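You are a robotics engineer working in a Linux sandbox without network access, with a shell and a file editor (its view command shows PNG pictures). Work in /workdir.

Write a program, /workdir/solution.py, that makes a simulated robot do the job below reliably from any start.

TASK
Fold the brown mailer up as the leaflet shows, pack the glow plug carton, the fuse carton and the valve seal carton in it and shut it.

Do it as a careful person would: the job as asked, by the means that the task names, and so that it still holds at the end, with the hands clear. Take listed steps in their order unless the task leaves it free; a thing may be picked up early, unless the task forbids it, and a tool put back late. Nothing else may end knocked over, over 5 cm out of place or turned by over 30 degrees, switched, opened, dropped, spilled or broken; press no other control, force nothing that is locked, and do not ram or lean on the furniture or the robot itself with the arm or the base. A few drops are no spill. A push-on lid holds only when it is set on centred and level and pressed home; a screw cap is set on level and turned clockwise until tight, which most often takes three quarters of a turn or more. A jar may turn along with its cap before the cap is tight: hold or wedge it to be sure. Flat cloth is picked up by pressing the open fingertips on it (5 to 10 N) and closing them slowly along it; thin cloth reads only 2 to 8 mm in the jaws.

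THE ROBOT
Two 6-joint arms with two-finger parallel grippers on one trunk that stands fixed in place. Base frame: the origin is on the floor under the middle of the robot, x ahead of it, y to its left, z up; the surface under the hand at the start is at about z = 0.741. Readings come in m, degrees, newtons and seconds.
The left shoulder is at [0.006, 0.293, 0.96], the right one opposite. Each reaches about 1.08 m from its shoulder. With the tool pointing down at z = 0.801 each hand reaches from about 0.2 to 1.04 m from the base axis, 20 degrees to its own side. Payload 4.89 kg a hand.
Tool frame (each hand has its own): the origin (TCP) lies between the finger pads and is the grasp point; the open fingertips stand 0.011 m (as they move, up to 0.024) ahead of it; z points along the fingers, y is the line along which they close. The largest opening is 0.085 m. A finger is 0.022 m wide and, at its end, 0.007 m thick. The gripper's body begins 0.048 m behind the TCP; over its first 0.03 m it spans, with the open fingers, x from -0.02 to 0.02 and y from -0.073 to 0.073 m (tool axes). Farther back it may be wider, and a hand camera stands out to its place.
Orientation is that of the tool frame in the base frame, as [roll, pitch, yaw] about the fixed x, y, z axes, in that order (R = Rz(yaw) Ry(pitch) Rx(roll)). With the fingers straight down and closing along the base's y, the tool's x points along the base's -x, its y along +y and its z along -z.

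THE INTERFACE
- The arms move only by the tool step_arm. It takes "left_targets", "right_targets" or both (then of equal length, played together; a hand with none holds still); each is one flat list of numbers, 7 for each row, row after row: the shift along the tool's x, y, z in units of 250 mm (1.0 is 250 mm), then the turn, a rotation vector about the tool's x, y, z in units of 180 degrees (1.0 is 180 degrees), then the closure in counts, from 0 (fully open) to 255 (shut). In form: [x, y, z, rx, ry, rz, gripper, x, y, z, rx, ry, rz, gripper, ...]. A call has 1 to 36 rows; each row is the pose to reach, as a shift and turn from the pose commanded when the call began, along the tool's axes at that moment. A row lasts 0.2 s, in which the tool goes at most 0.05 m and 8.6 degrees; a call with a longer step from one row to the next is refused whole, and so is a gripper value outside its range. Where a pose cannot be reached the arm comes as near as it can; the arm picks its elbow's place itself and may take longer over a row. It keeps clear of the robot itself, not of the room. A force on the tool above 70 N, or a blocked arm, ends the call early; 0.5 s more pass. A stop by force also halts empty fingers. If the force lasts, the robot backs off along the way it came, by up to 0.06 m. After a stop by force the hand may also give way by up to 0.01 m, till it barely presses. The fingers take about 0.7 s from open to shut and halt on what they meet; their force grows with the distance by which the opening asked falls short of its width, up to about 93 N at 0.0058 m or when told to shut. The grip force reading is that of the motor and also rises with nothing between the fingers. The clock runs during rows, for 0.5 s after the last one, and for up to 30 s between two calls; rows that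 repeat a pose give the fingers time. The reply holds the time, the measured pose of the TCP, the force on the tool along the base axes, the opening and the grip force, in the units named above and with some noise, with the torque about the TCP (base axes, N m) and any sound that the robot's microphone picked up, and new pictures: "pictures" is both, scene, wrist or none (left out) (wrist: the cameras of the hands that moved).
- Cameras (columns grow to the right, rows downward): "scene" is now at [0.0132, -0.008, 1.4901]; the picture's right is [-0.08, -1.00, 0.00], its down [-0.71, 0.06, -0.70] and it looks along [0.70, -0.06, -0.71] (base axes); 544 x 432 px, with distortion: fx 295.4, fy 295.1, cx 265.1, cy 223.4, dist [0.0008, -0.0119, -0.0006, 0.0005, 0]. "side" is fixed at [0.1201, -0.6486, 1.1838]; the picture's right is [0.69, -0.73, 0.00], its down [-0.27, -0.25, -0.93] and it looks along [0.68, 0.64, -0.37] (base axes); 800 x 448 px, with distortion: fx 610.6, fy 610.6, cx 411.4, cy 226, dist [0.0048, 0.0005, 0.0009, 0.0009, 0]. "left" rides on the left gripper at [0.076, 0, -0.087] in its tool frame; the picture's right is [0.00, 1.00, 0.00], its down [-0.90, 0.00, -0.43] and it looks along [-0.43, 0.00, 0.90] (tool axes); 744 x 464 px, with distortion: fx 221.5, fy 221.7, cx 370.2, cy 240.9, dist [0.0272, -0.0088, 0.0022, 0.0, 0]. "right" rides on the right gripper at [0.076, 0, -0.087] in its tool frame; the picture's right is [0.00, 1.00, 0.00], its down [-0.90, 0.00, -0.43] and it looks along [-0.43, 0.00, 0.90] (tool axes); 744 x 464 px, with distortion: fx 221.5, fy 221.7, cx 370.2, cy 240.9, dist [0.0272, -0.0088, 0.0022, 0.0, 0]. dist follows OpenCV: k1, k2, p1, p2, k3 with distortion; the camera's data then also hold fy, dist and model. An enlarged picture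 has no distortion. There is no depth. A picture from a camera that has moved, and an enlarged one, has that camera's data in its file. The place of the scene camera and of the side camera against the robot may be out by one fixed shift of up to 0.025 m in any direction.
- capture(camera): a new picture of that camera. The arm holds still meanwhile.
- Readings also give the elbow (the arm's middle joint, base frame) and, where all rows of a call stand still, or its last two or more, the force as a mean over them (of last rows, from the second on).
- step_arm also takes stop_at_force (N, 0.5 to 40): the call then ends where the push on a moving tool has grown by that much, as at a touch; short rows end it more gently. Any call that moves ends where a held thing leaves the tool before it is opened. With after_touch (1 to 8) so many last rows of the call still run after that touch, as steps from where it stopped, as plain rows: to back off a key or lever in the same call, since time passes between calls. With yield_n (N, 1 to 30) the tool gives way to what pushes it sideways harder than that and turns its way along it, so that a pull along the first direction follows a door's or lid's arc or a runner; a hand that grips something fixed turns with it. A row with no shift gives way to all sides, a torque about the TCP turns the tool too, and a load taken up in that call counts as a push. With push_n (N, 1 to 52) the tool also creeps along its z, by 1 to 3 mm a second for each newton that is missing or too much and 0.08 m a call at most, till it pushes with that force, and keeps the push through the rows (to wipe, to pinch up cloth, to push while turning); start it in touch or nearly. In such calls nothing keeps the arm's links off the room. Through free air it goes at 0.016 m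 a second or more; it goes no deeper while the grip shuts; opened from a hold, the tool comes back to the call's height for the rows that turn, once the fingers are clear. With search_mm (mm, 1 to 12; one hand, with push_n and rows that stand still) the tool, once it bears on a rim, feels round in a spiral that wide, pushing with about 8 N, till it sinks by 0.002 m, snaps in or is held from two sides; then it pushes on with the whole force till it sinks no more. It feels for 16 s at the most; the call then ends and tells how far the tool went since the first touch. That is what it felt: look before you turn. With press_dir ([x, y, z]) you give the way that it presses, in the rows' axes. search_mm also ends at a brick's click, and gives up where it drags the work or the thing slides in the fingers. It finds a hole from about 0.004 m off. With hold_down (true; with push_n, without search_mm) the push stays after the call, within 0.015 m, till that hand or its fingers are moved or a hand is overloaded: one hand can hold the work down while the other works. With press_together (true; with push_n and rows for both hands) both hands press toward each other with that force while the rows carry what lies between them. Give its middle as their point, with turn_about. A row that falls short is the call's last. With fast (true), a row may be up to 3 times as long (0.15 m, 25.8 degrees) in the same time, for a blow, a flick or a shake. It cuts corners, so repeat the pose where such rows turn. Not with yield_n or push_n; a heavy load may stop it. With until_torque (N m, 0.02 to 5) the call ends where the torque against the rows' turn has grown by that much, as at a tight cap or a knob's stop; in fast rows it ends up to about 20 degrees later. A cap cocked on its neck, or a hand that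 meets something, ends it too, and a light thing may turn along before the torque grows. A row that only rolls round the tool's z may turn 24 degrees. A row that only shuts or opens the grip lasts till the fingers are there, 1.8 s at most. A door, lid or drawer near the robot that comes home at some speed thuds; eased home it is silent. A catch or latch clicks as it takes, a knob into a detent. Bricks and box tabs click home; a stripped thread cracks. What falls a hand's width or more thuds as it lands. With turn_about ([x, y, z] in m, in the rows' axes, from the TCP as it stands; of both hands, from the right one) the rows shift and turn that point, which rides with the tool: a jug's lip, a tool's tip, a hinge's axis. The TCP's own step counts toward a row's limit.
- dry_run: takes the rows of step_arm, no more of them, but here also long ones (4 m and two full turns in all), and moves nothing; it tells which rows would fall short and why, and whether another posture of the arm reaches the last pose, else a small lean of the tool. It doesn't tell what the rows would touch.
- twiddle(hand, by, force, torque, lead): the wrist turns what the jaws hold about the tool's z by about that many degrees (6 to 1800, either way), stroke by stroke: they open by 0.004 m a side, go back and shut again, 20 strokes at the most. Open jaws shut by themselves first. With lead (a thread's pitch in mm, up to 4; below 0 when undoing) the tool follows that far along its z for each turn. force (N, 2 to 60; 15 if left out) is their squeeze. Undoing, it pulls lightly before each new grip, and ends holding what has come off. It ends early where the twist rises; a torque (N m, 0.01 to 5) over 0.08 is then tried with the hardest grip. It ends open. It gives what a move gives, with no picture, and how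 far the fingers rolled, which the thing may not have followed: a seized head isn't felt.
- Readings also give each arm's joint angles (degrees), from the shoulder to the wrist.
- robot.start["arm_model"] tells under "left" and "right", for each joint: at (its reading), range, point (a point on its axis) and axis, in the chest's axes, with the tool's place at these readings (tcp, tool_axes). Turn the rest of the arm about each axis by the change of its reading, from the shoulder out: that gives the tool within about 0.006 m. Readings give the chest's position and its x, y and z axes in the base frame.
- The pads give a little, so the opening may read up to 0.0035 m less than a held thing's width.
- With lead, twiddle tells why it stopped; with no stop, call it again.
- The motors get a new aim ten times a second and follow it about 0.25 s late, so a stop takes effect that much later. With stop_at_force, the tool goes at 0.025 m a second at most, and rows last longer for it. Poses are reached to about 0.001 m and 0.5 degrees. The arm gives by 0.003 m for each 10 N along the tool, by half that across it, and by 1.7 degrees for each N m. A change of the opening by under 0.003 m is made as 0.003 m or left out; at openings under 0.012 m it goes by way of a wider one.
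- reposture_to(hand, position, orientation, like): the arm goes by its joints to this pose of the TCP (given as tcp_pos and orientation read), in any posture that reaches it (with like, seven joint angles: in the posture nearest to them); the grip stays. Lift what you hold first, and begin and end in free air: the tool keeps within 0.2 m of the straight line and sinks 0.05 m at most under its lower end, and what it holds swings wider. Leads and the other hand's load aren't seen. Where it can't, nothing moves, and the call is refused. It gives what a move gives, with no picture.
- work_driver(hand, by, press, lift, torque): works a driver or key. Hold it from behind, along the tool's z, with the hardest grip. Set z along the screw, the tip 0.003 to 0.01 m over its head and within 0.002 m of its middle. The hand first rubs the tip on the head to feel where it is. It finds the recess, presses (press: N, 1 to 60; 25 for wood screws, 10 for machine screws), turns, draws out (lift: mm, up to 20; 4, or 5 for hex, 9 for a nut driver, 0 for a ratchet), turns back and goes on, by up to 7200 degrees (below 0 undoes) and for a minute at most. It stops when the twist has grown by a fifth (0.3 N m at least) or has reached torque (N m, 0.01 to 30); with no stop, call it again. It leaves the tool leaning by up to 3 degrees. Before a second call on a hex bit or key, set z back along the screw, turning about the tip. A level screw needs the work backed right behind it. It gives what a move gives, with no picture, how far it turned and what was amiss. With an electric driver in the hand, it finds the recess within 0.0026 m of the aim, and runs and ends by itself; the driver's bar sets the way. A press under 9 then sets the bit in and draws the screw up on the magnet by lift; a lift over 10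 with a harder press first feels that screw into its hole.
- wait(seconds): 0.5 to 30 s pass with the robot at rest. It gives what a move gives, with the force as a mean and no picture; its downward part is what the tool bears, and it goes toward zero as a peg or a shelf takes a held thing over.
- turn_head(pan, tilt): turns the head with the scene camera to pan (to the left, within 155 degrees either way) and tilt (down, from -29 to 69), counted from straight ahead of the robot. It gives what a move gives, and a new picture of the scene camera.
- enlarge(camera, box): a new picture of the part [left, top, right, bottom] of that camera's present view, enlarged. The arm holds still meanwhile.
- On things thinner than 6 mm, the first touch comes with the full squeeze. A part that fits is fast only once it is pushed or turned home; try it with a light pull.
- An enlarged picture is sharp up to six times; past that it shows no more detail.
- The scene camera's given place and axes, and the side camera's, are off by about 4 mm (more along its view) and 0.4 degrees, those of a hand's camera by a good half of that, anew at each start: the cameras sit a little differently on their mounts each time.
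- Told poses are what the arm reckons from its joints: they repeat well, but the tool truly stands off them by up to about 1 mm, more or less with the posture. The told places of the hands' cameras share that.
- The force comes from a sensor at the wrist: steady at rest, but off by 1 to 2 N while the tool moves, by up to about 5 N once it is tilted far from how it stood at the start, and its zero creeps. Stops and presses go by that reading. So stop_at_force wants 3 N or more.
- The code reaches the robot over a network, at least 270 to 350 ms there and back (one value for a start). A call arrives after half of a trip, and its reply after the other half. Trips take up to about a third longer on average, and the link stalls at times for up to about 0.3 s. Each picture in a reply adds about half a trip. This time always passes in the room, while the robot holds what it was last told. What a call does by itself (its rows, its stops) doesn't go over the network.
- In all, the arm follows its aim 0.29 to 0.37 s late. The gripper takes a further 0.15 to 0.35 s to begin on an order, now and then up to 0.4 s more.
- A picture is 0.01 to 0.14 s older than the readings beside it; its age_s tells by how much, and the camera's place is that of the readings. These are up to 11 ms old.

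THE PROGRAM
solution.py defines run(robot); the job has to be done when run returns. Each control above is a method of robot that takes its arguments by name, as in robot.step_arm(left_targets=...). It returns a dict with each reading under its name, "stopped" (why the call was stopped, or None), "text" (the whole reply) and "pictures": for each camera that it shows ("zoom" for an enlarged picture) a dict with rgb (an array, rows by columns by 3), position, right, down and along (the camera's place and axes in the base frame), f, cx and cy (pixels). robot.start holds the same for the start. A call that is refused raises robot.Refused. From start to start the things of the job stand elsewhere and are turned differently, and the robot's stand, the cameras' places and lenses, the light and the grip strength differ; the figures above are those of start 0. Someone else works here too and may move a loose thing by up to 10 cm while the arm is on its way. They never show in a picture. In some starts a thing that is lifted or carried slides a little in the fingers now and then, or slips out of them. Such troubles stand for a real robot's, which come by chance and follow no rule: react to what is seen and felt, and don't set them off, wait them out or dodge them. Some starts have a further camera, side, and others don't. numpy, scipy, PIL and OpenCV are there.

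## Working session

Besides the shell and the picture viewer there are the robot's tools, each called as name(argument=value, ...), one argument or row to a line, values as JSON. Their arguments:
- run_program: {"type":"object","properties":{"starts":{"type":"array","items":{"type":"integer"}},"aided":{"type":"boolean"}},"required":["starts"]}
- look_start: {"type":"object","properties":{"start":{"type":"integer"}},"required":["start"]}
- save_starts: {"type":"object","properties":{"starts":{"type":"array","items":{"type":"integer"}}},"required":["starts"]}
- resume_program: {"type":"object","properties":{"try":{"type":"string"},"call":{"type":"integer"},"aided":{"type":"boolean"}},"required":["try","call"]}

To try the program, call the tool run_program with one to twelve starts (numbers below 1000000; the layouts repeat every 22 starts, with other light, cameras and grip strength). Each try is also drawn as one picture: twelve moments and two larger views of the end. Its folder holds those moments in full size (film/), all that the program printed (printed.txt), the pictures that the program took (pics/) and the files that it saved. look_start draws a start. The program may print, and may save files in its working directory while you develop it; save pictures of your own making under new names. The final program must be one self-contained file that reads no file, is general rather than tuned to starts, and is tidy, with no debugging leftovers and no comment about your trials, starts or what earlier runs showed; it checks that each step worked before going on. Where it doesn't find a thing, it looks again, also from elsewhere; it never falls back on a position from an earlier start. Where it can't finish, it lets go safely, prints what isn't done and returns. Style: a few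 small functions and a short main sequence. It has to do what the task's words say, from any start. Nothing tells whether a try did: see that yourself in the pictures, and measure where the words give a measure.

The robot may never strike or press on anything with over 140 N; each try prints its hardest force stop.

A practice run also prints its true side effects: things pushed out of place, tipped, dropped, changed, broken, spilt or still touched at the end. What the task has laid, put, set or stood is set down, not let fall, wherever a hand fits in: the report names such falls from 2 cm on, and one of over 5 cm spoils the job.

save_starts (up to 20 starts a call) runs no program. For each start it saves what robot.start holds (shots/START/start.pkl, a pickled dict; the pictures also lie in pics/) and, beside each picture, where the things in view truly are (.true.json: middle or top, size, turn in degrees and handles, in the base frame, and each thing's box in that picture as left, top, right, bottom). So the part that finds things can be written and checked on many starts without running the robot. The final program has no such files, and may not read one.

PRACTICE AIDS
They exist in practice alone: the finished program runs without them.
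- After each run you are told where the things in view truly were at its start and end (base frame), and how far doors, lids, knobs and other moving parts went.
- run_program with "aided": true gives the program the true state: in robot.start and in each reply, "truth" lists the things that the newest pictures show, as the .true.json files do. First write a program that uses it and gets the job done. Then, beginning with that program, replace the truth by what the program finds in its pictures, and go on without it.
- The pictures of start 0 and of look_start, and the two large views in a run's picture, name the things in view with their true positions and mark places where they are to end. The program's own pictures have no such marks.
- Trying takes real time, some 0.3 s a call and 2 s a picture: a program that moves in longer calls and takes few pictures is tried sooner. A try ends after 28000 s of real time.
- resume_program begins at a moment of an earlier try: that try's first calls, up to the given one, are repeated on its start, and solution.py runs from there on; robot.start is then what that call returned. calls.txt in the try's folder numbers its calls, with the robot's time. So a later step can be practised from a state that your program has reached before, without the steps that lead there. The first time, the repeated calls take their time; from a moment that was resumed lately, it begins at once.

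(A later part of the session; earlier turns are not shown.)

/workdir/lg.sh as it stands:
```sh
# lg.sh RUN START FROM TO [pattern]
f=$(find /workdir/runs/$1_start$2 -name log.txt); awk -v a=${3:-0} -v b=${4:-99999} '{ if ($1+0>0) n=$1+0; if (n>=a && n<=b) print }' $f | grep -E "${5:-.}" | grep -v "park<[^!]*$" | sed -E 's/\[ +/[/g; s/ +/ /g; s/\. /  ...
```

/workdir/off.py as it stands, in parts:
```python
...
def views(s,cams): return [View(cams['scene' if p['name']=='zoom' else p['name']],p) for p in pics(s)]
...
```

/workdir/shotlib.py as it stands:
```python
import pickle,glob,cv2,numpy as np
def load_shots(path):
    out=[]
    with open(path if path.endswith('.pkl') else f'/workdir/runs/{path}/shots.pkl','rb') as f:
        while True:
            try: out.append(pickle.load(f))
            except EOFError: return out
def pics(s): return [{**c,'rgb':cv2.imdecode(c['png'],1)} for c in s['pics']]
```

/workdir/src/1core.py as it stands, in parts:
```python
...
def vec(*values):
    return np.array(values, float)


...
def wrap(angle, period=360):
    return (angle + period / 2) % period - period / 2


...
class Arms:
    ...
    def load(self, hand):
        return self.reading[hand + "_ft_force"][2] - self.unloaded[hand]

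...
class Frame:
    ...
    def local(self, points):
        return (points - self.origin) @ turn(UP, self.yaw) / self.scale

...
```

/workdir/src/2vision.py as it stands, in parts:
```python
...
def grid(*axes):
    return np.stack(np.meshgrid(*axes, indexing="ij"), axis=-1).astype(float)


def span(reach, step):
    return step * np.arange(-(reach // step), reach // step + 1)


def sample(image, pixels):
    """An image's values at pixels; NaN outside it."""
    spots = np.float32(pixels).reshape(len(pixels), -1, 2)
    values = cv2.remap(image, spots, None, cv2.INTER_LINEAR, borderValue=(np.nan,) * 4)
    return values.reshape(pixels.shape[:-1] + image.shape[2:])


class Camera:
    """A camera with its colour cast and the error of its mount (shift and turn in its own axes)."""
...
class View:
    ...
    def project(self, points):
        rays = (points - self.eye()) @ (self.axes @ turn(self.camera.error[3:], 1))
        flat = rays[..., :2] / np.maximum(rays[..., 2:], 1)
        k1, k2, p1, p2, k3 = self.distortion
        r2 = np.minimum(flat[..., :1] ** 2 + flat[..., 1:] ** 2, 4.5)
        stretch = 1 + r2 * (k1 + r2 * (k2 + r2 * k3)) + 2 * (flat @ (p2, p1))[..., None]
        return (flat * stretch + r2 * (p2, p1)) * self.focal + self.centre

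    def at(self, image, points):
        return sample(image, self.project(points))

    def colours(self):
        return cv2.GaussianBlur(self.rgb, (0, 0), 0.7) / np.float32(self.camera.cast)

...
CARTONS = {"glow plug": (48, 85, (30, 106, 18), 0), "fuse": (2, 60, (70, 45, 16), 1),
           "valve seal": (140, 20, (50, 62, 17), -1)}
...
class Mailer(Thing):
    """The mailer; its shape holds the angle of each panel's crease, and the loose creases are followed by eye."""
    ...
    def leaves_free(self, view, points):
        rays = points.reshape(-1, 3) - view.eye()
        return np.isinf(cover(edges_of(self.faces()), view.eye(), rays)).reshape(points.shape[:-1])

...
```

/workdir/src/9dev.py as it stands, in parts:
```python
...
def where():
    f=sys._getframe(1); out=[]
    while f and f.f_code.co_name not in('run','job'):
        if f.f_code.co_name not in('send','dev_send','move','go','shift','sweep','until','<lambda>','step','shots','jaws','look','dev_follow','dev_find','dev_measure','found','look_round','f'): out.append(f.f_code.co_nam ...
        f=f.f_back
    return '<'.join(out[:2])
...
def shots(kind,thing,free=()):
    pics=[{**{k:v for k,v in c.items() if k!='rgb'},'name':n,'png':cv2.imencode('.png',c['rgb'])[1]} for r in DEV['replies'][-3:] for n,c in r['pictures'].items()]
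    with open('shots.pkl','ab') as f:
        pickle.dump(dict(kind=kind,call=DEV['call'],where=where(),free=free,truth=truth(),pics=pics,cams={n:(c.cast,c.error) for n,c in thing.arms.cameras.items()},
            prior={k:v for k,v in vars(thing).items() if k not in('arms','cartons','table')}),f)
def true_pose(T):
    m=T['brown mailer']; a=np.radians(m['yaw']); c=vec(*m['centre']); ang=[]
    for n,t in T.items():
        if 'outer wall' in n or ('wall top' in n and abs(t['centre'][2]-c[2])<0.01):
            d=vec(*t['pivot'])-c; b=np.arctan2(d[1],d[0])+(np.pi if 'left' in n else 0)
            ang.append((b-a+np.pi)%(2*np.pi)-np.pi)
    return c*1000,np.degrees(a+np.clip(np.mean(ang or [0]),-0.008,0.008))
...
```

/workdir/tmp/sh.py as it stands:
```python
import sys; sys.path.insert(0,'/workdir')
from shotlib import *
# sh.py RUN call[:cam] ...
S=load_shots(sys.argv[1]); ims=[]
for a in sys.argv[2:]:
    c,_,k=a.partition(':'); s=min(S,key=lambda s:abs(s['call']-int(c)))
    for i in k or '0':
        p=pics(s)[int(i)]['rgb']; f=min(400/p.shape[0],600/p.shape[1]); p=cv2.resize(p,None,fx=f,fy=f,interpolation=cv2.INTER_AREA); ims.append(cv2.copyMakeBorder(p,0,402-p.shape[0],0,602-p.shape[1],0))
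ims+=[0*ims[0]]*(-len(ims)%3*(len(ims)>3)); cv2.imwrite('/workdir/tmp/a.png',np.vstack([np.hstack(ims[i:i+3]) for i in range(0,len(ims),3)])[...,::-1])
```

```bash
cd /workdir && for s in 205 207 208 211 212 214 218; do echo "$s: $(grep -h 'area in box' runs/083_start$s/log.txt | awk '{print substr($2,1,1) $NF}' | tr '\n' ' ') $(grep inside runs/083_start$s/log.txt | tail -1| tr -s ' ')"; done; sh lg.sh 083 206 235 520 "take<|carton (glow|fuse)|STAGE|let_go|draw|!!" 150| grep -v "close_gently.*g0" | head -70
```

```text
205: g1331 f872 v43 v113 v57 v46 v127   inside g[-17. 40. 12.5] y-0 t0 f[ 39. -13. 10.5] y-0 t0 v[-42. -15. 11.5] y89 t0
207: g1677 f812 v211   inside g[-14. 39. 12.5] y0 t0 f[ 36. -16. 10.5] y0 t0 v[-45. -16. 11.5] y89 t0
208: g2031 f886 v332   inside g[-12. 36. 12.5] y3 t0 f[ 38. -16. 10.5] y-0 t0 v[-45. -16. 11.5] y90 t0
211: g2599 f897 v161   inside g[-10. 37. 11.5] y-0 t0 f[ 37. -18. 11.5] y-0 t0 v[-43. -16. 11.5] y90 t0
212: g1843 f812 v313   inside g[-9. 39. 11.5] y0 t0 f[ 37. -15. 11.5] y-1 t0 v[-44. -16. 11.5] y89 t0
214: g2101 f863 v228   inside g[-13. 38. 12.5] y0 t0 f[ 32. -21. 11.5] y0 t0 v[-41. -19. 11.5] y89 t0
218: g2535 f1078 v20 v9 v68 v17 v7 v72 v17 v8 v70   inside g[-14. 41. 12.5] y-0 t0 f[ 35. -11. 10.5] y-0 t0 v[-44. -16. 12.5] y90 t0
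251 ==== STAGE pack
 carton glow plug [-327 136] -21 [29.6 102 18.2] q0.59 err [0.8 -1.1 -0.2 0.6 0 0.2]
 carton fuse [286 230] 79 [74.1 49.2 16.2] q0.54 err [-0.4 0.1 2.4 -0.9 1.2 -0.8]
256 534s take<handle | l [-327.7 136.2 59.7] F[0 -1 0] w85.3 g0
 carton glow plug [-328 136] -21 [29.4 102.1 17.8] q0.83 err [1.6 -0.7 -0.2 0.4 0.1 -0.2]
258 536s take<handle | l [-328.7 136.2 27.9] F[1 -1 0] w49.2 g0
259 538s take<handle | l [-328.6 136.4 7.1] F[1 -1 0] w49.2 g0
260 542s take<handle | l [-328.4 135.7 5.3] F[1 -1 0] w33.2 g0
275 570s take<handle | l [-328.2 135.9 35.7] F[1 -1 -2] w28.8 g2
284 587s set_down<put_in | l [15.7 3.9 8.1] F[0 -1 0] w29.6 g3 !! STOP stopped in row 11 (left hand): the force on the tool changed by ASKED; the comm
 carton glow plug [46 -42] -90 [31 106.8 18.3] q0.30 err [-79.4 -60.9 -2.1 2 4.8 0.3]
 carton fuse [284 231] 82 [74.7 47.9 16.2] q0.53 err [-0.5 -0.6 4.8 -0.3 -0.1 -0.8]
307 633s take<handle | r [46.5 -41.6 59.4] F[0 -1 0] w85.3 g0
 carton glow plug [49 -55] 102 [29.9 104.3 17.9] q0.29 err [104 43 10.1 0.9 2.3 -0.1]
 carton glow plug [46 -42] 90 [30.9 105.7 18.3] q0.30 err [79.9 60.8 -1.7 1.9 3.7 0.3]
 carton fuse [284 232] 81 [74.2 48.7 16.1] q0.53 err [-0.6 -0.5 4.1 -0.8 0.7 -0.9]
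314 647s take<handle | r [47.2 -41.9 59.6] F[0 -1 1] w85.3 g0
 carton glow plug [52 -59] 108 [30.1 105 18 ] q0.25 err [112.5 33.9 15.7 1.1 3 -0 ]
 carton glow plug [46 -42] 91 [30.9 105.9 18.2] q0.30 err [80.4 60.4 -1.4 1.9 3.9 0.2]
 carton fuse [284 232] 81 [74.7 48.4 16.2] q0.53 err [-0.8 -0.4 3.8 -0.3 0.4 -0.8]
321 662s take<handle | r [47.1 -41.7 60.2] F[1 0 1] w85.3 g0
 carton glow plug [53 -59] 109 [30 105.3 18 ] q0.25 err [114 32.2 16.9 1 3.3 -0 ]
 carton glow plug [46 -42] 90 [30.7 106.2 18.2] q0.30 err [79.7 60.7 -1.9 1.7 4.2 0.2]
 carton fuse [284 231] 81 [74.1 48.1 16.1] q0.53 err [-0.5 -0.5 4 -0.9 0.1 -0.9]
328 676s take<handle | r [46.5 -41.6 59 ] F[0 1 1] w85.3 g0
 carton glow plug [52 -59] 108 [30 104.9 18 ] q0.25 err [113.2 33.3 16.2 1 2.9 -0 ]
 carton glow plug [46 -42] 90 [30.9 105.8 18.2] q0.30 err [80 60.4 -1.6 1.9 3.8 0.2]
 carton fuse [284 231] 81 [73.6 48.8 16.1] q0.53 err [-0.2 -0.4 4 -1.4 0.8 -0.9]
335 690s take<handle | r [46.2 -41.8 59.7] F[1 0 1] w85.3 g0
 carton glow plug [52 -59] 107 [30 105 18] q0.25 err [112.7 34.9 15.5 1 3 -0 ]
 carton glow plug [46 -42] 90 [31 106.4 18.3] q0.30 err [79.2 61.4 -2.2 2 4.4 0.3]
 carton fuse [284 231] 81 [74.1 48.5 16.1] q0.53 err [-0.7 -0.5 3.7 -0.9 0.5 -0.9]
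342 704s take<handle | r [47.1 -41.7 59.1] F[0 0 0] w85.3 g0
 carton glow plug [52 -59] 107 [30 105.3 18 ] q0.25 err [111.9 35 15.3 1 3.3 -0 ]
 carton glow plug [46 -42] 90 [30.8 106.3 18.2] q0.30 err [79.9 60.7 -1.8 1.8 4.3 0.2]
 carton fuse [284 231] 80 [74.1 48.8 16.1] q0.54 err [-0.5 -0.2 2.8 -0.9 0.8 -0.9]
353 ==== STAGE pack
 carton glow plug [47 -42] 90 [30.9 104.8 18.2] q0.30 err [79.6 61.5 -2 1.9 2.8 0.2]
 carton fuse [284 231] 80 [74.2 48.6 16.1] q0.53 err [-0.6 -0.3 2.8 -0.8 0.6 -0.9]
358 731s take<handle | r [47 -42 59.9] F[0 -1 0] w85.3 g0
 carton glow plug [46 -60] 106 [30.1 106.4 18 ] q0.26 err [110.6 30.6 14.5 1.1 4.4 0 ]
 carton glow plug [46 -42] 90 [30.9 106.5 18.4] q0.30 err [80.1 60.6 -1.8 1.9 4.5 0.4]
 carton fuse [284 231] 80 [74.5 48.5 16.2] q0.54 err [-0.3 -0.1 2.8 -0.5 0.5 -0.8]
365 745s take<handle | r [45.2 -41.7 59.2] F[0 0 1] w85.3 g0
 carton glow plug [47 -55] 102 [29.9 106.9 18 ] q0.29 err [104.3 41.8 9.9 0.9 4.9 0 ]
 carton glow plug [46 -42] 90 [30.8 106.4 18.3] q0.30 err [79.4 61.3 -2.2 1.8 4.4 0.3]
 carton fuse [284 232] 81 [74.2 48.7 16.1] q0.53 err [-0.9 -0.4 3.7 -0.8 0.7 -0.9]
372 759s take<handle | r [46.3 -42.4 59.4] F[0 -1 1] w85.3 g0
 carton glow plug [46 -52] 98 [30.1 106.7 18.1] q0.28 err [97.4 48.2 5.8 1.1 4.7 0.1]
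 carton glow plug [45 -41] 90 [31 108.1 18.2] q0.30 err [79.2 60.1 -2.1 2 6.1 0.2]
 carton fuse [284 232] 81 [74.5 48.3 16.1] q0.54 err [-1.1 -0.5 3.8 -0.5 0.3 -0.9]
379 774s take<handle | r [44.7 -40.4 60.5] F[0 -1 0] w85.3 g0
 carton glow plug [47 -55] 96 [30 105.9 18 ] q0.29 err [99.3 50.7 4.5 1 3.9 -0 ]
 carton glow plug [46 -41] 89 [31 105.9 18.3] q0.30 err [79.1 61.9 -2.4 2 3.9 0.3]
 carton fuse [284 231] 80 [73.6 49 16.1] q0.53 err [-0.1 -0.5 3.5 -1.4 1 -0.9]
386 788s take<handle | r [46.7 -43 59.4] F[1 -1 1] w85.3 g0
 carton glow plug [46 -56] 91 [30.1 106.4 18 ] q0.28 err [94.9 59.3 -1 1.1 4.4 0 ]
 carton glow plug [47 -41] 90 [31.2 105.4 18.4] q0.30 err [79.1 62 -2.3 2.2 3.4 0.4]
 carton fuse [284 232] 81 [73.6 48.2 16 ] q0.53 err [-0.6 -0.5 3.9 -1.4 0.2 -1 ]
393 802s take<handle | r [46 -42.1 60.4] F[0 0 0] w85.3 g0
 carton glow plug [46 -51] 97 [30.1 106.2 18 ] q0.28 err [96.3 49.6 5.2 1.1 4.2 0 ]
 carton glow plug area in box 2047
 carton fuse [284 232] 81 [74.1 48.8 16.1] q0.54 err [-0.6 -0.2 3.7 -0.9 0.8 -0.9]
400 817s draw_nearer<handle | r [274 277.2 46.6] F[1 -1 0]
401 820s draw_nearer<handle | r [270.5 297.3 14.6] F[1 -1 0]
402 822s draw_nearer<handle | r [278 262.8 14 ] F[1 0 -1]
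403 824s draw_nearer<handle | r [278 262.8 63.8] F[1 0 0]
404 827s draw_nearer<handle | r [311.8 99.9 200.1] F[1 0 0]
 carton fuse [287 206] 81 [72.8 48.9 16.2] q0.57 err [0.1 1.1 -0.2 -2.2 0.9 -0.8]
410 839s take<handle | r [286.3 206.1 60.4] F[1 0 1] w84.8 g0
```

```bash
cd /workdir && sh lg.sh 083 206 408 480 "." 150 | head -75; python3 tmp/sh.py 083_start218 440:012 444:012
```

```text
409 LOOK look_for_cartons<handle q0.54 moved [-0.1 0.3] 0.1 err [-0.7 0.8 -0.2]
 inside g[-15 39 12.5] y2 t0
 carton fuse [287 206] 81 [72.8 48.9 16.2] q0.57 err [0.1 1.1 -0.2 -2.2 0.9 -0.8]
 carton valve seal [315 52] 93 [51.3 63.2 17.4] q0.56 err [-0.6 0.7 -1.1 0.3 0.2 -0.6]
410 839s take<handle | r [286.3 206.1 60.4] F[1 0 1] w84.8 g0
 carton fuse [285 207] 81 [75.2 48.1 16.6] q0.69 err [-0.6 -1.3 0.2 0.2 0.1 -0.4]
412 841s take<handle | r [284.3 207.4 27.9] F[1 -1 0] w84.8 g0
413 843s take<handle | r [284.4 207.1 7.8] F[0 0 1] w84.8 g0
414 846s take<handle | r [284.2 207.2 6.7] F[0 0 1] w82.0 g0
415 847s close_gently<take | r [284.5 207.4 9.1] F[0 0 1] w84.8 g0
416 849s close_gently<take | r [284.1 207.6 7.1] F[0 0 0] w82.0 g0
417 850s close_gently<take | r [284.3 207.5 8.2] F[0 0 0] w84.8 g0
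418 852s close_gently<take | r [284.1 207.6 7.1] F[1 0 0] w82.0 g0
419 853s close_gently<take | r [284.3 207.5 8.2] F[0 0 0] w84.8 g0
420 855s close_gently<take | r [284.1 207.6 7.1] F[0 0 0] w82.0 g0
421 856s close_gently<take | r [284.3 207.5 8.2] F[0 0 0] w84.8 g0
422 858s close_gently<take | r [284.1 207.6 7.1] F[0 0 0] w82.0 g0
423 860s close_gently<take | r [284.3 207.5 8.2] F[0 0 0] w84.8 g0
424 862s close_gently<take | r [284.1 207.6 7.1] F[1 0 0] w82.0 g0
425 864s close_gently<take | r [284.3 207.5 8.2] F[1 0 0] w84.8 g0
426 865s close_gently<take | r [284.1 207.6 7.1] F[1 0 0] w82.0 g0
427 867s close_gently<take | r [284.3 207.5 8.2] F[1 0 0] w84.8 g0
428 869s close_gently<take | r [284.1 207.6 7.1] F[1 0 0] w82.0 g0
429 871s close_gently<take | r [284.3 207.5 8.2] F[0 0 0] w84.8 g0
430 873s close_gently<take | r [284.1 207.6 7.1] F[1 0 0] w82.0 g0
431 875s close_gently<take | r [284.3 207.5 8.2] F[1 0 0] w84.8 g0
432 877s close_gently<take | r [284.1 207.6 7.2] F[1 0 0] w82.0 g0
433 878s close_gently<take | r [284.3 207.5 8.2] F[1 0 0] w84.8 g0
434 880s close_gently<take | r [284.1 207.6 7.1] F[1 0 0] w82.0 g0
435 882s close_gently<take | r [284.3 207.5 8.2] F[0 0 0] w84.8 g0
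436 884s close_gently<take | r [284.1 207.6 7.1] F[1 0 0] w82.0 g0
437 886s close_gently<take | r [284.3 207.5 8.2] F[1 0 0] w84.8 g0
438 887s close_gently<take | r [284.1 207.6 7.2] F[1 0 0] w82.0 g0
439 889s close_gently<take | r [284.3 207.5 8.3] F[1 0 0] w84.8 g0
440 891s close_gently<take | r [284.1 207.6 7.1] F[0 0 0] w82.0 g0
441 892s close_gently<take | r [284.3 207.5 8.3] F[1 0 0] w84.8 g0
442 894s close_gently<take | r [284.1 207.6 7.1] F[1 0 0] w82.0 g0
443 895s close_gently<take | r [284.3 207.5 8.3] F[0 0 0] w84.8 g0
444 897s close_gently<take | r [284.1 207.6 7.1] F[1 0 0] w82.0 g0
445 898s close_gently<take | r [284.3 207.5 8.2] F[1 0 0] w84.8 g0
446 900s close_gently<take | r [284.1 207.6 7.1] F[1 0 0] w82.0 g0
447 902s close_gently<take | r [284.3 207.5 8.2] F[1 0 0] w84.8 g0
448 904s close_gently<take | r [284.1 207.6 7.1] F[1 0 0] w82.0 g0
449 905s close_gently<take | r [284.3 207.5 8.2] F[0 0 0] w84.8 g0
450 907s close_gently<take | r [284.1 207.6 7.1] F[1 0 0] w82.0 g0
451 909s close_gently<take | r [284.3 207.5 8.2] F[1 0 0] w84.8 g0
452 911s close_gently<take | r [284.1 207.6 7.1] F[1 0 0] w82.0 g0
453 913s close_gently<take | r [284.3 207.5 8.2] F[1 0 0] w84.8 g0
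454 915s close_gently<take | r [284.1 207.6 7.1] F[1 0 0] w82.0 g0
455 916s close_gently<take | r [284.3 207.5 8.2] F[0 0 0] w84.8 g0
456 918s close_gently<take | r [284.1 207.6 7.2] F[1 0 0] w82.0 g0
457 920s close_gently<take | r [284.3 207.5 8.2] F[1 0 0] w84.8 g0
458 922s close_gently<take | r [284 207.6 7.1] F[1 0 0] w82.0 g0
459 924s close_gently<take | r [284.3 207.5 8.2] F[1 0 0] w84.8 g0
460 925s close_gently<take | r [284.1 207.6 7.1] F[1 0 0] w82.0 g0
461 927s close_gently<take | r [284.3 207.5 8.2] F[1 0 0] w84.8 g0
462 929s close_gently<take | r [284.1 207.6 7.1] F[0 0 0] w82.0 g0
463 930s take<handle | r [284.1 206.7 37.5] F[0 -1 -1] w82.0 g0
465 936s carry<put_in | r [239.9 -19.9 36.6] F[1 0 -1] w82.0 g0
468 LOOK put_in<handle q0.49 moved [-0.5 -0.7] -0.3 err [-1.1 0.1 0.1]
 inside g[-16 39 12.5] y2 t0
469 939s carry<put_in | r [239.6 -20.2 98.1] F[1 0 0] w82.0 g0
470 942s carry<put_in | r [29.9 -15.6 98.9] F[0 0 0] w82.0 g0
471 943s carry<set_down | r [30.3 -15.5 46.4] F[1 1 0] w82.0 g0
472 946s set_down<put_in | r [30.1 -15.1 17.3] F[0 -1 3] w82.0 g0
473 948s set_down<put_in | r [30.1 -15.4 17.4] F[1 -1 2] w84.8 g0
474 950s set_down<put_in | r [8.4 -37.8 96.4] F[0 0 0] w85.3 g0
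476 956s look_for_cartons<handle | l [-149.6 -179.5 334.8] F[0 -1 -1] w85.3 g0 | r [249.5 -171.8 333.7] F[1 0 0] w85.3 g0
479 LOOK look_for_cartons<handle q0.54 moved [0.2 0.4] 0.1 err [-0.9 0.5 -0.5]
 inside g[-15 39 12.5] y2 t0
 carton fuse [286 207] 81 [72.5 49 16.2] q0.57 err [0.6 1.3 -0.1 -2.5 1 -0.8]
 carton valve seal [315 53] 93 [51.2 63.2 17.4] q0.56 err [-0.4 0.7 -1.5 0.2 0.2 -0.6]
480 962s take<handle | r [286.1 207 59.5] F[1 -1 1] w84.8 g0
 carton fuse [284 208] 81 [75.3 47.8 16.6] q0.68 err [-0.5 -1.4 0.1 0.3 -0.2 -0.4]
```

View /workdir/tmp/a.png

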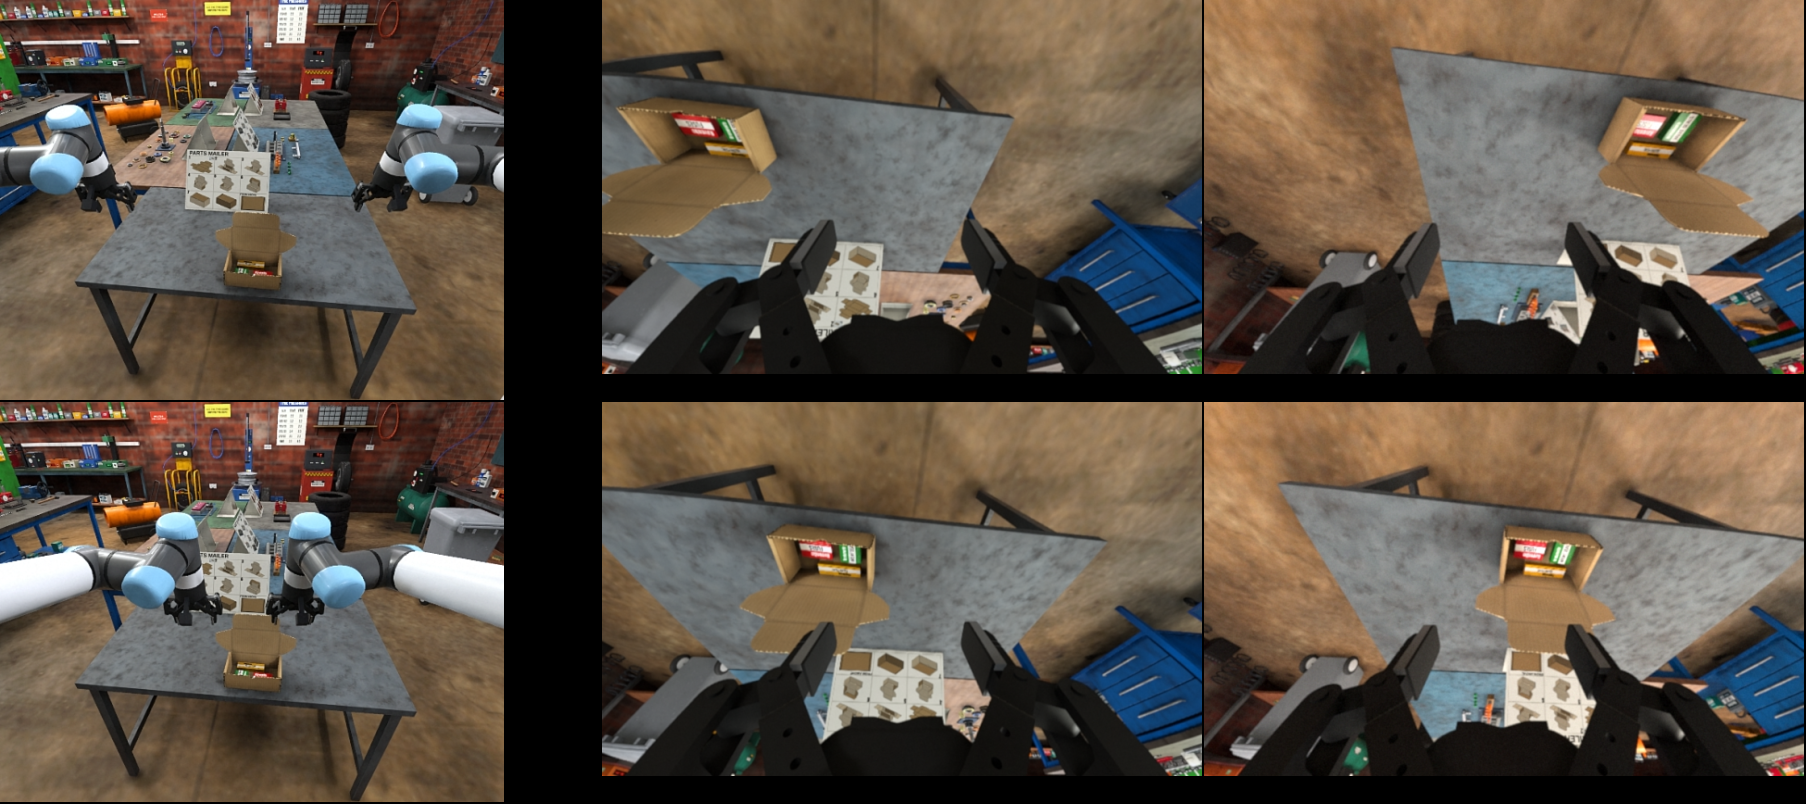

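```bash
cd /workdir && cat off.py shotlib.py; cat tmp/c3.py | head -40; ls runs/*/shots.pkl | wc -l; ls -d runs/*/shots.pkl | cut -d/ -f2 | tr '\n' ' '
```

```text
# offline vision harness
import sys,time; sys.path.insert(0,'/workdir')
from shotlib import *
cv2.setNumThreads(1)
exec(open('/workdir/src/1core.py').read()+open('/workdir/src/2vision.py').read())
_d=open('/workdir/old/stub/9dev.py').read(); exec(_d[_d.index('def true_pose'):_d.index('def true_box')])
np.set_printoptions(precision=1,suppress=True,linewidth=200)
def short(n): return ''.join(w[0] for w in n.split())
def views(s,cams): return [View(cams['scene' if p['name']=='zoom' else p['name']],p) for p in pics(s)]
def draw(things,vs,path='/workdir/tmp/a.png',H=500,crop=True):
    ims=[]
    for v in vs:
        P=[]
        for t in things:
            g=Sight(t,v)
            if g.pick(edges_of(t.faces())): P.append((g.pixels,g.along*t.piece*.3,g.free))
        q=np.vstack([p[0] for p in P]) if P and crop else vec((0,0),v.rgb.shape[1::-1]); lo=np.maximum(q.min(0)-25,0).astype(int); hi=np.minimum(q.max(0)+25,v.rgb.shape[1::-1]).astype(int)
        k=min(H/(hi[1]-lo[1]),1.3*H/(hi[0]-lo[0])); im=cv2.resize(v.rgb[lo[1]:hi[1],lo[0]:hi[0]].astype(np.uint8),None,fx=k,fy=k,interpolation=cv2.INTER_CUBIC)
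        for p in P:
            for c,a,f in zip(*p): cv2.line(im,*[tuple(int(x) for x in ((c+w*a-lo+.5)*k-.5)*16) for w in(-1,1)],(0,255,255) if f else (255,0,255),1,cv2.LINE_AA,4)
        ims.append(cv2.copyMakeBorder(im,0,H+2-im.shape[0],0,0,0))
    im=np.hstack(ims)[...,::-1]
    if path: cv2.imwrite(path,im)
    return im
def err(box,T):
    if 'brown mailer' not in T: return vec(np.nan,np.nan,np.nan)
    c,y=true_pose(T); return vec(*(box.origin-c)[:2],wrap(box.yaw-y))
def calibrate(S):
    cams={n:Camera(None,n) for n in('scene',)+HANDS}; box=Mailer(None,(800,0,740)); ov=views(S[0],cams); T=S[0]['truth']
    for v in ov:
        c=sample(v.rgb,v.project(grid(np.arange(680,1050,8),np.arange(-450,450,8),[740]))).reshape(-1,3); c=c[c.mean(1)>45]; c/=c.mean(1,keepdims=True)
        v.camera.cast=np.median(c[c[:,0]-c[:,2]<np.percentile(c[:,0]-c[:,2],60)],0)
    t=time.time(); sights=[Sight(box,v) for v in ov]; box=box.search(sights[1:],360,180,12); e0=err(box,T); t1=time.time()-t
    box.fit(sights,[(box.origin,2,10),*cams['scene'].unknowns()],blurs=(10,6,2.5)); z=T['brown mailer']['foot_top_z'][0]*1000
    msg=f"search {e0} {t1:.1f}s fit {err(box,T)} z{box.origin[2]-z:.1f} q{box.agreement(sights).mean():.2f}"
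    box.origin[2]=S[1]['prior']['origin'][2]
    vs=views(S[1],cams)+views(S[2],cams)+views(S[3],cams); sights=[Sight(box,v) for v in vs]
    box.fit(sights,[(vars(box),'scale',0.02)]+[u for c in cams.values() for u in c.unknowns()],blurs=(8,4,2,1.5))
    msg+=f" | calib {err(box,T)} z{box.origin[2]-z:.1f} scale {box.scale:.4f} q{box.agreement(sights).mean():.2f} "+' '.join(str(c.error) for c in cams.values())
    return box,cams,vs,msg
RUNS='037_start0 040_start5 041_start17 044_start14 044_start16 044_start20 044_start21'.split()
import os
NEW=sorted(d for d in os.listdir('/workdir/runs') if d.startswith('059_'))
import pickle
def calibrated(r,C=pickle.load(open('/workdir/tmp/calib.pkl','rb'))):
    b,c=C[r]; box=Mailer(None,b['origin']); box.yaw=b['yaw']; box.scale=b['scale']; cams={n:Camera(None,n) for n in c}
    for n in c: vars(cams[n]).update(c[n])
    return box,cams
def cerr(c,T):
    t=T.get(c.name+' carton')
    if t is None: return 'no truth'
    return vec(*(c.origin[:2]-vec(*t['centre'][:2])*1000),wrap(c.yaw-t['yaw']+90,180),*(c.shape-vec(*t['size'])[[1,0,2]]*1000))
import pickle,glob,cv2,numpy as np
def load_shots(path):
    out=[]
    with open(path if path.endswith('.pkl') else f'/workdir/runs/{path}/shots.pkl','rb') as f:
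        while True:
            try: out.append(pickle.load(f))
            except EOFError: return out
def pics(s): return [{**c,'rgb':cv2.imdecode(c['png'],1)} for c in s['pics']]
import sys; sys.path.insert(0,'/workdir')
from chk import Chk,VW
exec(open('src/1core.py').read())
C=Chk(-62,xs=(0.56,0.67))
def rock(far,near,swing=0):
    att=turn(UP,swing)@turn((cos(-135),sin(-135),0),np.degrees(np.arcsin((near-far)/86.5)))@aim(50,-135,-135)
    return vec(-72,-36,CARD+tip_radius(att)+far)-43.25*att[:,1],att,80
for a in ((11,-13),(2,-12),(-6,4),(-6,2,35),(-7,-7,45)):
    p,R,w=rock(*a); print(p-43.25*R[:,1]); C.at('left',p,R,w,{})
C.at('left',p,R,w,dict(bw=137,l=8))
C=Chk(-12,xs=(0.56,0.67)); ang=dict(fw=64,bw=64,rfe=82,rbe=82)
C.at('left',(-38,8,6),aim(15,0,0,-1),30,dict(fw=70,bw=74))
for R in (aim(55,-50,-70),aim(50,-42,-70),aim(52,-48,-70),aim(52,-48,-80)):
    C.at('right',(175,-76,0),R,0,ang); C.at('right',(152,-38,-38),R,0,ang)
    for t in (0,45,88): C.at('right',behind('right outer wall',(152,-38),{'right outer wall':t},R)[0],R,0,{**ang,'row':t})
90
036_start0 036_start14 036_start16 036_start21 037_start0 037_start14 037_start21 038_start14 039_start14 040_start14 040_start21 040_start5 041_start14 041_start16 041_start17 041_start20 042_start17 044_start14 044_start16 044_start20 044_start21 056_start20 058_start20 059_start110 059_start111 059_start112 059_start113 059_start114 059_start116 059_start117 059_start118 059_start119 059_start120 059_start121 059_start122 060_start133 060_start134 061_start135 061_start136 061_start138 061_start139 061_start146 061_start148 062_start148 067_start136 067_start139 067_start146 067_start148 068_start148 069_start154 069_start159 069_start162 069_start163 069_start164 069_start165 069_start166 069_start167 071_start165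 073_start165 073_start166 073_start169 073_start171 073_start172 073_start173 073_start174 073_start175 075_start166 076_start168 076_start170 076_start176 076_start177 076_start178 076_start179 076_start180 076_start181 076_start182 076_start188 077_start182 078_start182 079_start182 081_start182 082_start182 083_start205 083_start206 083_start207 083_start208 083_start211 083_start212 083_start214 083_start218 
```

```bash
cd /workdir && cat > tmp/d1.py <<'E'
import sys,os; sys.path.insert(0,'/workdir')
from off import *
out=[]
for d in sorted(glob.glob('/workdir/runs/0[678]*/shots.pkl')):
    r=d.split('/')[-2]
    if r<'060': continue
    try: S=load_shots(r)
    except Exception as e: print(r,e); continue
    n=0
    for s in S:
        if s['kind']!='box' or 'look_for_cartons' not in s['where'] or len(s['prior'].get('locked',()))<2 or 'cams' not in s: continue
        n+=1
        if n>9: break
        box=Mailer(None,s['prior']['origin']); vars(box).update(s['prior']); T=s['truth']
        if 'brown mailer' not in T: continue
        c,y=true_pose(T); box.origin[:2]=c[:2]; box.yaw=y
        cams={k:Camera(None,k) for k in s['cams']}
        for k,(a,b) in s['cams'].items(): cams[k].cast,cams[k].error=a,b
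        vs=views(s,cams); inside=box.at(grid(span(70,2),span(50,2),[20]))
        pos={k:box.local(vec(*T[k+' carton']['centre'])*1000) if k+' carton' in T else None for k in CARTONS}
        out.append((r,s['call'],pos,[v.at(v.colours(),inside)[:,:,0] for v in vs]))
pickle.dump(out,open('/workdir/tmp/inbox.pkl','wb')); print(len(out))
E
python3 tmp/d1.py; cat > tmp/d2.py <<'E'
import sys,os; sys.path.insert(0,'/workdir')
from off import *
D=pickle.load(open('/workdir/tmp/inbox.pkl','rb')); ims=[]
for r,c,pos,V in D:
    if r>='082' and all(p is None or abs(p[0])<90 for p in pos.values()):
        ims.append(np.vstack([np.nan_to_num(v).transpose(1,0,2)[::-1] for v in V]))
        hs=[]
        for v in V:
            h,s,val=cv2.split(cv2.cvtColor(np.nan_to_num(v),cv2.COLOR_RGB2HSV)); m=(h>75)&(h<170)&(s>0.3)
            hs.append((int(m.sum()),*[int(np.median(x[m])) if m.any() else 0 for x in (h,100*s,val)]))
        print(r,c,hs)
cv2.imwrite('/workdir/tmp/a.png',cv2.resize(np.hstack(ims[:16]),None,fx=1.6,fy=1.6)[...,::-1].clip(0,255).astype(np.uint8))
E
python3 tmp/d2.py
```

```text
217
082_start182 396 [(133, 94, 40, 79), (281, 116, 43, 123), (203, 110, 41, 97)]
082_start182 400 [(138, 95, 41, 69), (233, 120, 50, 98), (497, 122, 45, 84)]
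083_start205 397 [(127, 95, 41, 83), (280, 112, 46, 108), (221, 113, 44, 93)]
083_start205 401 [(140, 93, 43, 67), (308, 114, 52, 95), (477, 115, 46, 67)]
083_start205 405 [(137, 96, 41, 79), (394, 115, 47, 105), (170, 114, 45, 82)]
083_start205 414 [(128, 94, 41, 82), (277, 112, 45, 108), (224, 112, 42, 97)]
083_start205 418 [(141, 93, 42, 68), (306, 115, 54, 93), (469, 116, 47, 64)]
083_start207 359 [(87, 89, 41, 87), (242, 122, 41, 110), (236, 121, 44, 91)]
083_start208 396 [(173, 108, 46, 96), (294, 127, 50, 126), (251, 120, 43, 100)]
083_start211 410 [(173, 102, 44, 103), (301, 120, 46, 121), (288, 116, 47, 113)]
083_start212 421 [(181, 104, 46, 88), (321, 127, 52, 110), (272, 118, 44, 99)]
083_start214 564 [(174, 103, 49, 101), (232, 116, 48, 131), (357, 121, 49, 131)]
083_start218 434 [(136, 96, 46, 99), (174, 106, 50, 126), (237, 108, 47, 128)]
083_start218 438 [(145, 95, 46, 78), (178, 110, 53, 111), (375, 108, 54, 73)]
083_start218 442 [(140, 97, 45, 103), (303, 117, 52, 124), (333, 112, 48, 145)]
083_start218 451 [(136, 96, 44, 101), (202, 108, 52, 113), (245, 108, 45, 131)]
083_start218 455 [(147, 96, 46, 78), (168, 109, 53, 100), (375, 108, 55, 70)]
083_start218 459 [(141, 97, 45, 103), (309, 116, 52, 134), (330, 112, 47, 145)]
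```

View /workdir/tmp/a.png

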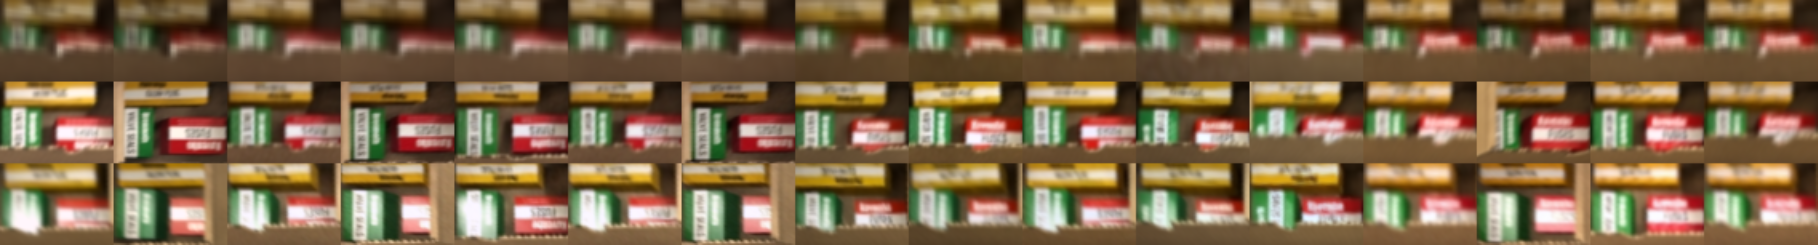

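```bash
cd /workdir && cat > tmp/d3.py <<'E'
import sys,os; sys.path.insert(0,'/workdir')
from off import *
D=pickle.load(open('/workdir/tmp/inbox.pkl','rb'))
def area(V,hue,tol,palest,chroma):
    t=0
    for v in V:
        h,s,val=cv2.split(cv2.cvtColor(np.nan_to_num(v),cv2.COLOR_RGB2HSV))
        t+=(np.clip([(tol-np.abs(wrap(h-hue)))/7,6*(s-palest),val/25-.6],0,1).prod(0)*(s*val>chroma)).sum()
    return t
for n,opts in {'glow plug':[(48,21,.25,85),(50,16,.25,85),(50,16,.25,0),(50,16,.55,0),(50,15,.55,50),(50,14,.5,50),(52,14,.25,0),(52,13,.25,0),(52,14,.5,0)],'fuse':[(2,21,.25,60),(0,16,.25,60),(0,16,.25,0),(0,18,.25,0)],'valve seal':[(140,21,.25,20),(130,45,.25,20),(130,45,.25,0)]}.items():
    pres=np.array([p[n] is None or (abs(p[n][0])<90 and abs(p[n][1])<55) for _,_,p,_ in D])
    for o in opts:
        a=np.array([area(V,*o) for *_,V in D]); print(n,o,'present',np.percentile(a[pres],(0,5,50)).round(),'absent',np.percentile(a[~pres],(50,95,100)).round(),pres.sum())
E
python3 tmp/d3.py
```

```text
glow plug (48, 21, 0.25, 85) present [ 122.  806. 1543.] absent [   0.  350. 1616.] 83
glow plug (50, 16, 0.25, 85) present [  37.  333. 1260.] absent [   0.   90. 1388.] 83
glow plug (50, 16, 0.25, 0) present [ 202.  467. 2194.] absent [ 581. 2113. 4509.] 83
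glow plug (50, 16, 0.55, 0) present [ 52. 219. 983.] absent [  3.  56. 311.] 83
glow plug (50, 15, 0.55, 50) present [ 38. 107. 846.] absent [  0.  13. 161.] 83
glow plug (50, 14, 0.5, 50) present [  7.  50. 889.] absent [  0.  18. 222.] 83
glow plug (52, 14, 0.25, 0) present [   0.  196. 1207.] absent [252. 498. 945.] 83
glow plug (52, 13, 0.25, 0) present [  0. 154. 796.] absent [221. 420. 524.] 83
glow plug (52, 14, 0.5, 0) present [  0.  51. 608.] absent [ 1. 20. 36.] 83
fuse (2, 21, 0.25, 60) present [200. 308. 897.] absent [0. 0. 0.] 92
fuse (0, 16, 0.25, 60) present [138. 197. 717.] absent [0. 0. 0.] 92
fuse (0, 16, 0.25, 0) present [157. 272. 819.] absent [0. 0. 0.] 92
fuse (0, 18, 0.25, 0) present [214. 362. 963.] absent [0. 0. 0.] 92
valve seal (140, 21, 0.25, 20) present [  0.   9. 235.] absent [0. 0. 0.] 120
valve seal (130, 45, 0.25, 20) present [101. 168. 696.] absent [0. 0. 0.] 120
valve seal (130, 45, 0.25, 0) present [106. 168. 704.] absent [0. 0. 0.] 120
```

```bash
cd /workdir && cat >> tmp/d3.py <<'E'
n='glow plug'; print()
pres=np.array([p[n] is None or (abs(p[n][0])<90 and abs(p[n][1])<55) for _,_,p,_ in D]); new=np.array([d[0]>='081' for d in D])
for pal in (.4,.45,.5,.55):
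  for ch in (60,75,90,105):
    o=(48,21,pal,ch); a=np.array([area(V,*o) for *_,V in D]); print(o,'present',np.percentile(a[pres],(0,5,50)).round(),a[pres&new].min().round(),'absent',np.percentile(a[~pres],(50,95,100)).round(),D[np.where(pres,a,1e9).argmin()][:2],D[np.where(~pres,a,0).argmax()][:2])
E
python3 tmp/d3.py | tail -16
```

```text
(48, 21, 0.4, 60) present [ 205. 1301. 2160.] 1192.0 absent [ 258. 1747. 2831.] ('077_start182', 384) ('069_start159', 282)
(48, 21, 0.4, 75) present [  63.  924. 1571.] 781.0 absent [  16.  329. 1272.] ('077_start182', 384) ('069_start159', 282)
(48, 21, 0.4, 90) present [  30.  619. 1232.] 577.0 absent [  0.  12. 474.] ('077_start182', 384) ('069_start159', 282)
(48, 21, 0.4, 105) present [ 14. 412. 908.] 394.0 absent [0. 0. 0.] ('077_start182', 384) ('060_start133', 250)
(48, 21, 0.45, 60) present [ 128. 1111. 1820.] 997.0 absent [  81.  803. 1744.] ('077_start182', 384) ('069_start159', 282)
(48, 21, 0.45, 75) present [  54.  859. 1437.] 739.0 absent [  0.  71. 697.] ('077_start182', 384) ('069_start159', 282)
(48, 21, 0.45, 90) present [  29.  600. 1130.] 561.0 absent [  0.   0. 143.] ('077_start182', 384) ('069_start159', 282)
(48, 21, 0.45, 105) present [ 14. 408. 868.] 391.0 absent [0. 0. 0.] ('077_start182', 384) ('060_start133', 250)
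(48, 21, 0.5, 60) present [  89.  948. 1566.] 897.0 absent [ 12. 370. 893.] ('077_start182', 384) ('069_start159', 282)
(48, 21, 0.5, 75) present [  49.  731. 1260.] 690.0 absent [  0.   8. 331.] ('077_start182', 384) ('069_start159', 282)
(48, 21, 0.5, 90) present [  28.  554. 1017.] 540.0 absent [ 0.  0. 37.] ('077_start182', 384) ('069_start159', 282)
(48, 21, 0.5, 105) present [ 13. 395. 771.] 388.0 absent [0. 0. 0.] ('077_start182', 384) ('060_start133', 250)
(48, 21, 0.55, 60) present [  72.  715. 1322.] 798.0 absent [  0.  75. 373.] ('077_start182', 384) ('069_start159', 282)
(48, 21, 0.55, 75) present [  43.  594. 1073.] 636.0 absent [  0.   0. 122.] ('077_start182', 384) ('069_start159', 282)
(48, 21, 0.55, 90) present [ 25. 462. 859.] 515.0 absent [0. 0. 8.] ('077_start182', 384) ('069_start159', 282)
(48, 21, 0.55, 105) present [ 11. 310. 691.] 382.0 absent [0. 0. 0.] ('077_start182', 384) ('060_start133', 250)
```

```bash
cd /workdir && cat > tmp/d4.py <<'E'
import sys,os; sys.path.insert(0,'/workdir')
from off import *
OPT={'glow plug':[(48,21,.25,0),(48,21,.5,95),(48,21,.5,75)],'fuse':[(2,21,.25,0),(2,21,.25,40)],'valve seal':[(140,21,.25,0),(130,45,.25,0),(130,45,.25,20)]}
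R={}
for d in sorted(glob.glob('/workdir/runs/0[678]*/shots.pkl')):
    r=d.split('/')[-2]; S=load_shots(r); n=0
    for s in S:
        if s['kind']!='box' or 'look_for_cartons' not in s['where'] or 'cams' not in s: continue
        n+=1
        if n>8: break
        box=Mailer(None,s['prior']['origin']); vars(box).update(s['prior']); T=s['truth']
        if 'brown mailer' not in T: continue
        c,y=true_pose(T); box.origin[:2]=c[:2]; box.yaw=y
        cams={k:Camera(None,k) for k in s['cams']}
        for k,(a,b) in s['cams'].items(): cams[k].cast,cams[k].error=a,b
        vs=views(s,cams); tops=grid(np.arange(640,1060,5),np.arange(-600,560,5),[box.origin[2]+12])[:,:,0]
        free=[box.leaves_free(v,tops) for v in vs]; HSV=[cv2.split(cv2.cvtColor(v.colours(),cv2.COLOR_RGB2HSV)) for v in vs]; px=[v.project(tops) for v in vs]
        near=np.linalg.norm(tops-box.origin,axis=-1)<330
        for k,opts in OPT.items():
            t=T.get(k+' carton')
            if t is None: continue
            p=vec(*t['centre'])*1000; at=np.linalg.norm(tops-p,axis=-1)<100; out=abs(box.local(p)[:2]).max()>95
            for o in opts:
                hue,tol,pal,ch=o
                ev=cv2.GaussianBlur(np.nansum([sample(np.float32(np.clip([(tol-np.abs(wrap(h-hue)))/7,6*(sa-pal),val/25-.6],0,1).prod(0)*(sa*val>ch)),q)*f for (h,sa,val),q,f in zip(HSV,px,free)],axis=0),(0,0),4)
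                if out: R.setdefault((k,o,'true'),[]).append((ev[at].max(),r,s['call']))
                R.setdefault((k,o,'false'),[]).append((ev[near&~(at&out)&(tops[...,0]>box.origin[0]-60)].max(),r,s['call']))
for k,v in R.items():
    v.sort(reverse=k[2]=='false'); print(k,len(v),[round(float(x[0]),2) for x in v[:4]],round(float(v[len(v)//2][0]),2),v[0][1:])
E
timeout 560 python3 tmp/d4.py
```

```text
Traceback (most recent call last):
  File "/workdir/tmp/d4.py", line 26, in <module>
    if out: R.setdefault((k,o,'true'),[]).append((ev[at].max(),r,s['call']))
                                                  ~~~~~~~~~~^^
ValueError: zero-size array to reduction operation maximum which has no identity
```

```bash
cd /workdir && sed -i "s/if out: R.setdefault((k,o,'true')/if out and at.sum()>500: R.setdefault((k,o,'true')/; s/box.origin\[0\]-60)\].max()/box.origin[0]-60)].max(initial=0)/" tmp/d4.py; timeout 560 python3 tmp/d4.py
```

```text
('glow plug', (48, 21, 0.25, 0), 'true') 209 [0.74, 0.76, 0.77, 0.83] 1.49 ('061_start138', 281)
('glow plug', (48, 21, 0.25, 0), 'false') 283 [0.27, 0.26, 0.24, 0.22] 0.09 ('073_start171', 29)
('glow plug', (48, 21, 0.5, 95), 'true') 209 [0.08, 0.08, 0.08, 0.1] 0.76 ('082_start182', 255)
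('glow plug', (48, 21, 0.5, 95), 'false') 283 [0.05, 0.05, 0.05, 0.05] 0.01 ('073_start172', 308)
('glow plug', (48, 21, 0.5, 75), 'true') 209 [0.18, 0.19, 0.19, 0.2] 0.85 ('081_start182', 255)
('glow plug', (48, 21, 0.5, 75), 'false') 283 [0.07, 0.07, 0.07, 0.07] 0.01 ('076_start176', 235)
('fuse', (2, 21, 0.25, 0), 'true') 193 [0.89, 0.9, 0.9, 0.9] 1.48 ('061_start136', 30)
('fuse', (2, 21, 0.25, 0), 'false') 283 [0.04, 0.04, 0.04, 0.04] 0.0 ('067_start148', 60)
('fuse', (2, 21, 0.25, 40), 'true') 193 [0.85, 0.86, 0.87, 0.87] 1.42 ('061_start136', 30)
('fuse', (2, 21, 0.25, 40), 'false') 283 [0.04, 0.04, 0.04, 0.04] 0.0 ('067_start148', 60)
('valve seal', (140, 21, 0.25, 0), 'true') 164 [0.44, 0.51, 0.62, 0.65] 1.17 ('076_start181', 285)
('valve seal', (140, 21, 0.25, 0), 'false') 283 [0.01, 0.01, 0.01, 0.01] 0.0 ('081_start182', 349)
('valve seal', (130, 45, 0.25, 0), 'true') 164 [0.46, 0.64, 0.75, 0.77] 1.2 ('076_start181', 285)
('valve seal', (130, 45, 0.25, 0), 'false') 283 [0.01, 0.01, 0.01, 0.01] 0.0 ('081_start182', 349)
('valve seal', (130, 45, 0.25, 20), 'true') 164 [0.46, 0.6, 0.74, 0.76] 1.19 ('076_start181', 285)
('valve seal', (130, 45, 0.25, 20), 'false') 283 [0.01, 0.01, 0.01, 0.01] 0.0 ('061_start148', 29)
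```

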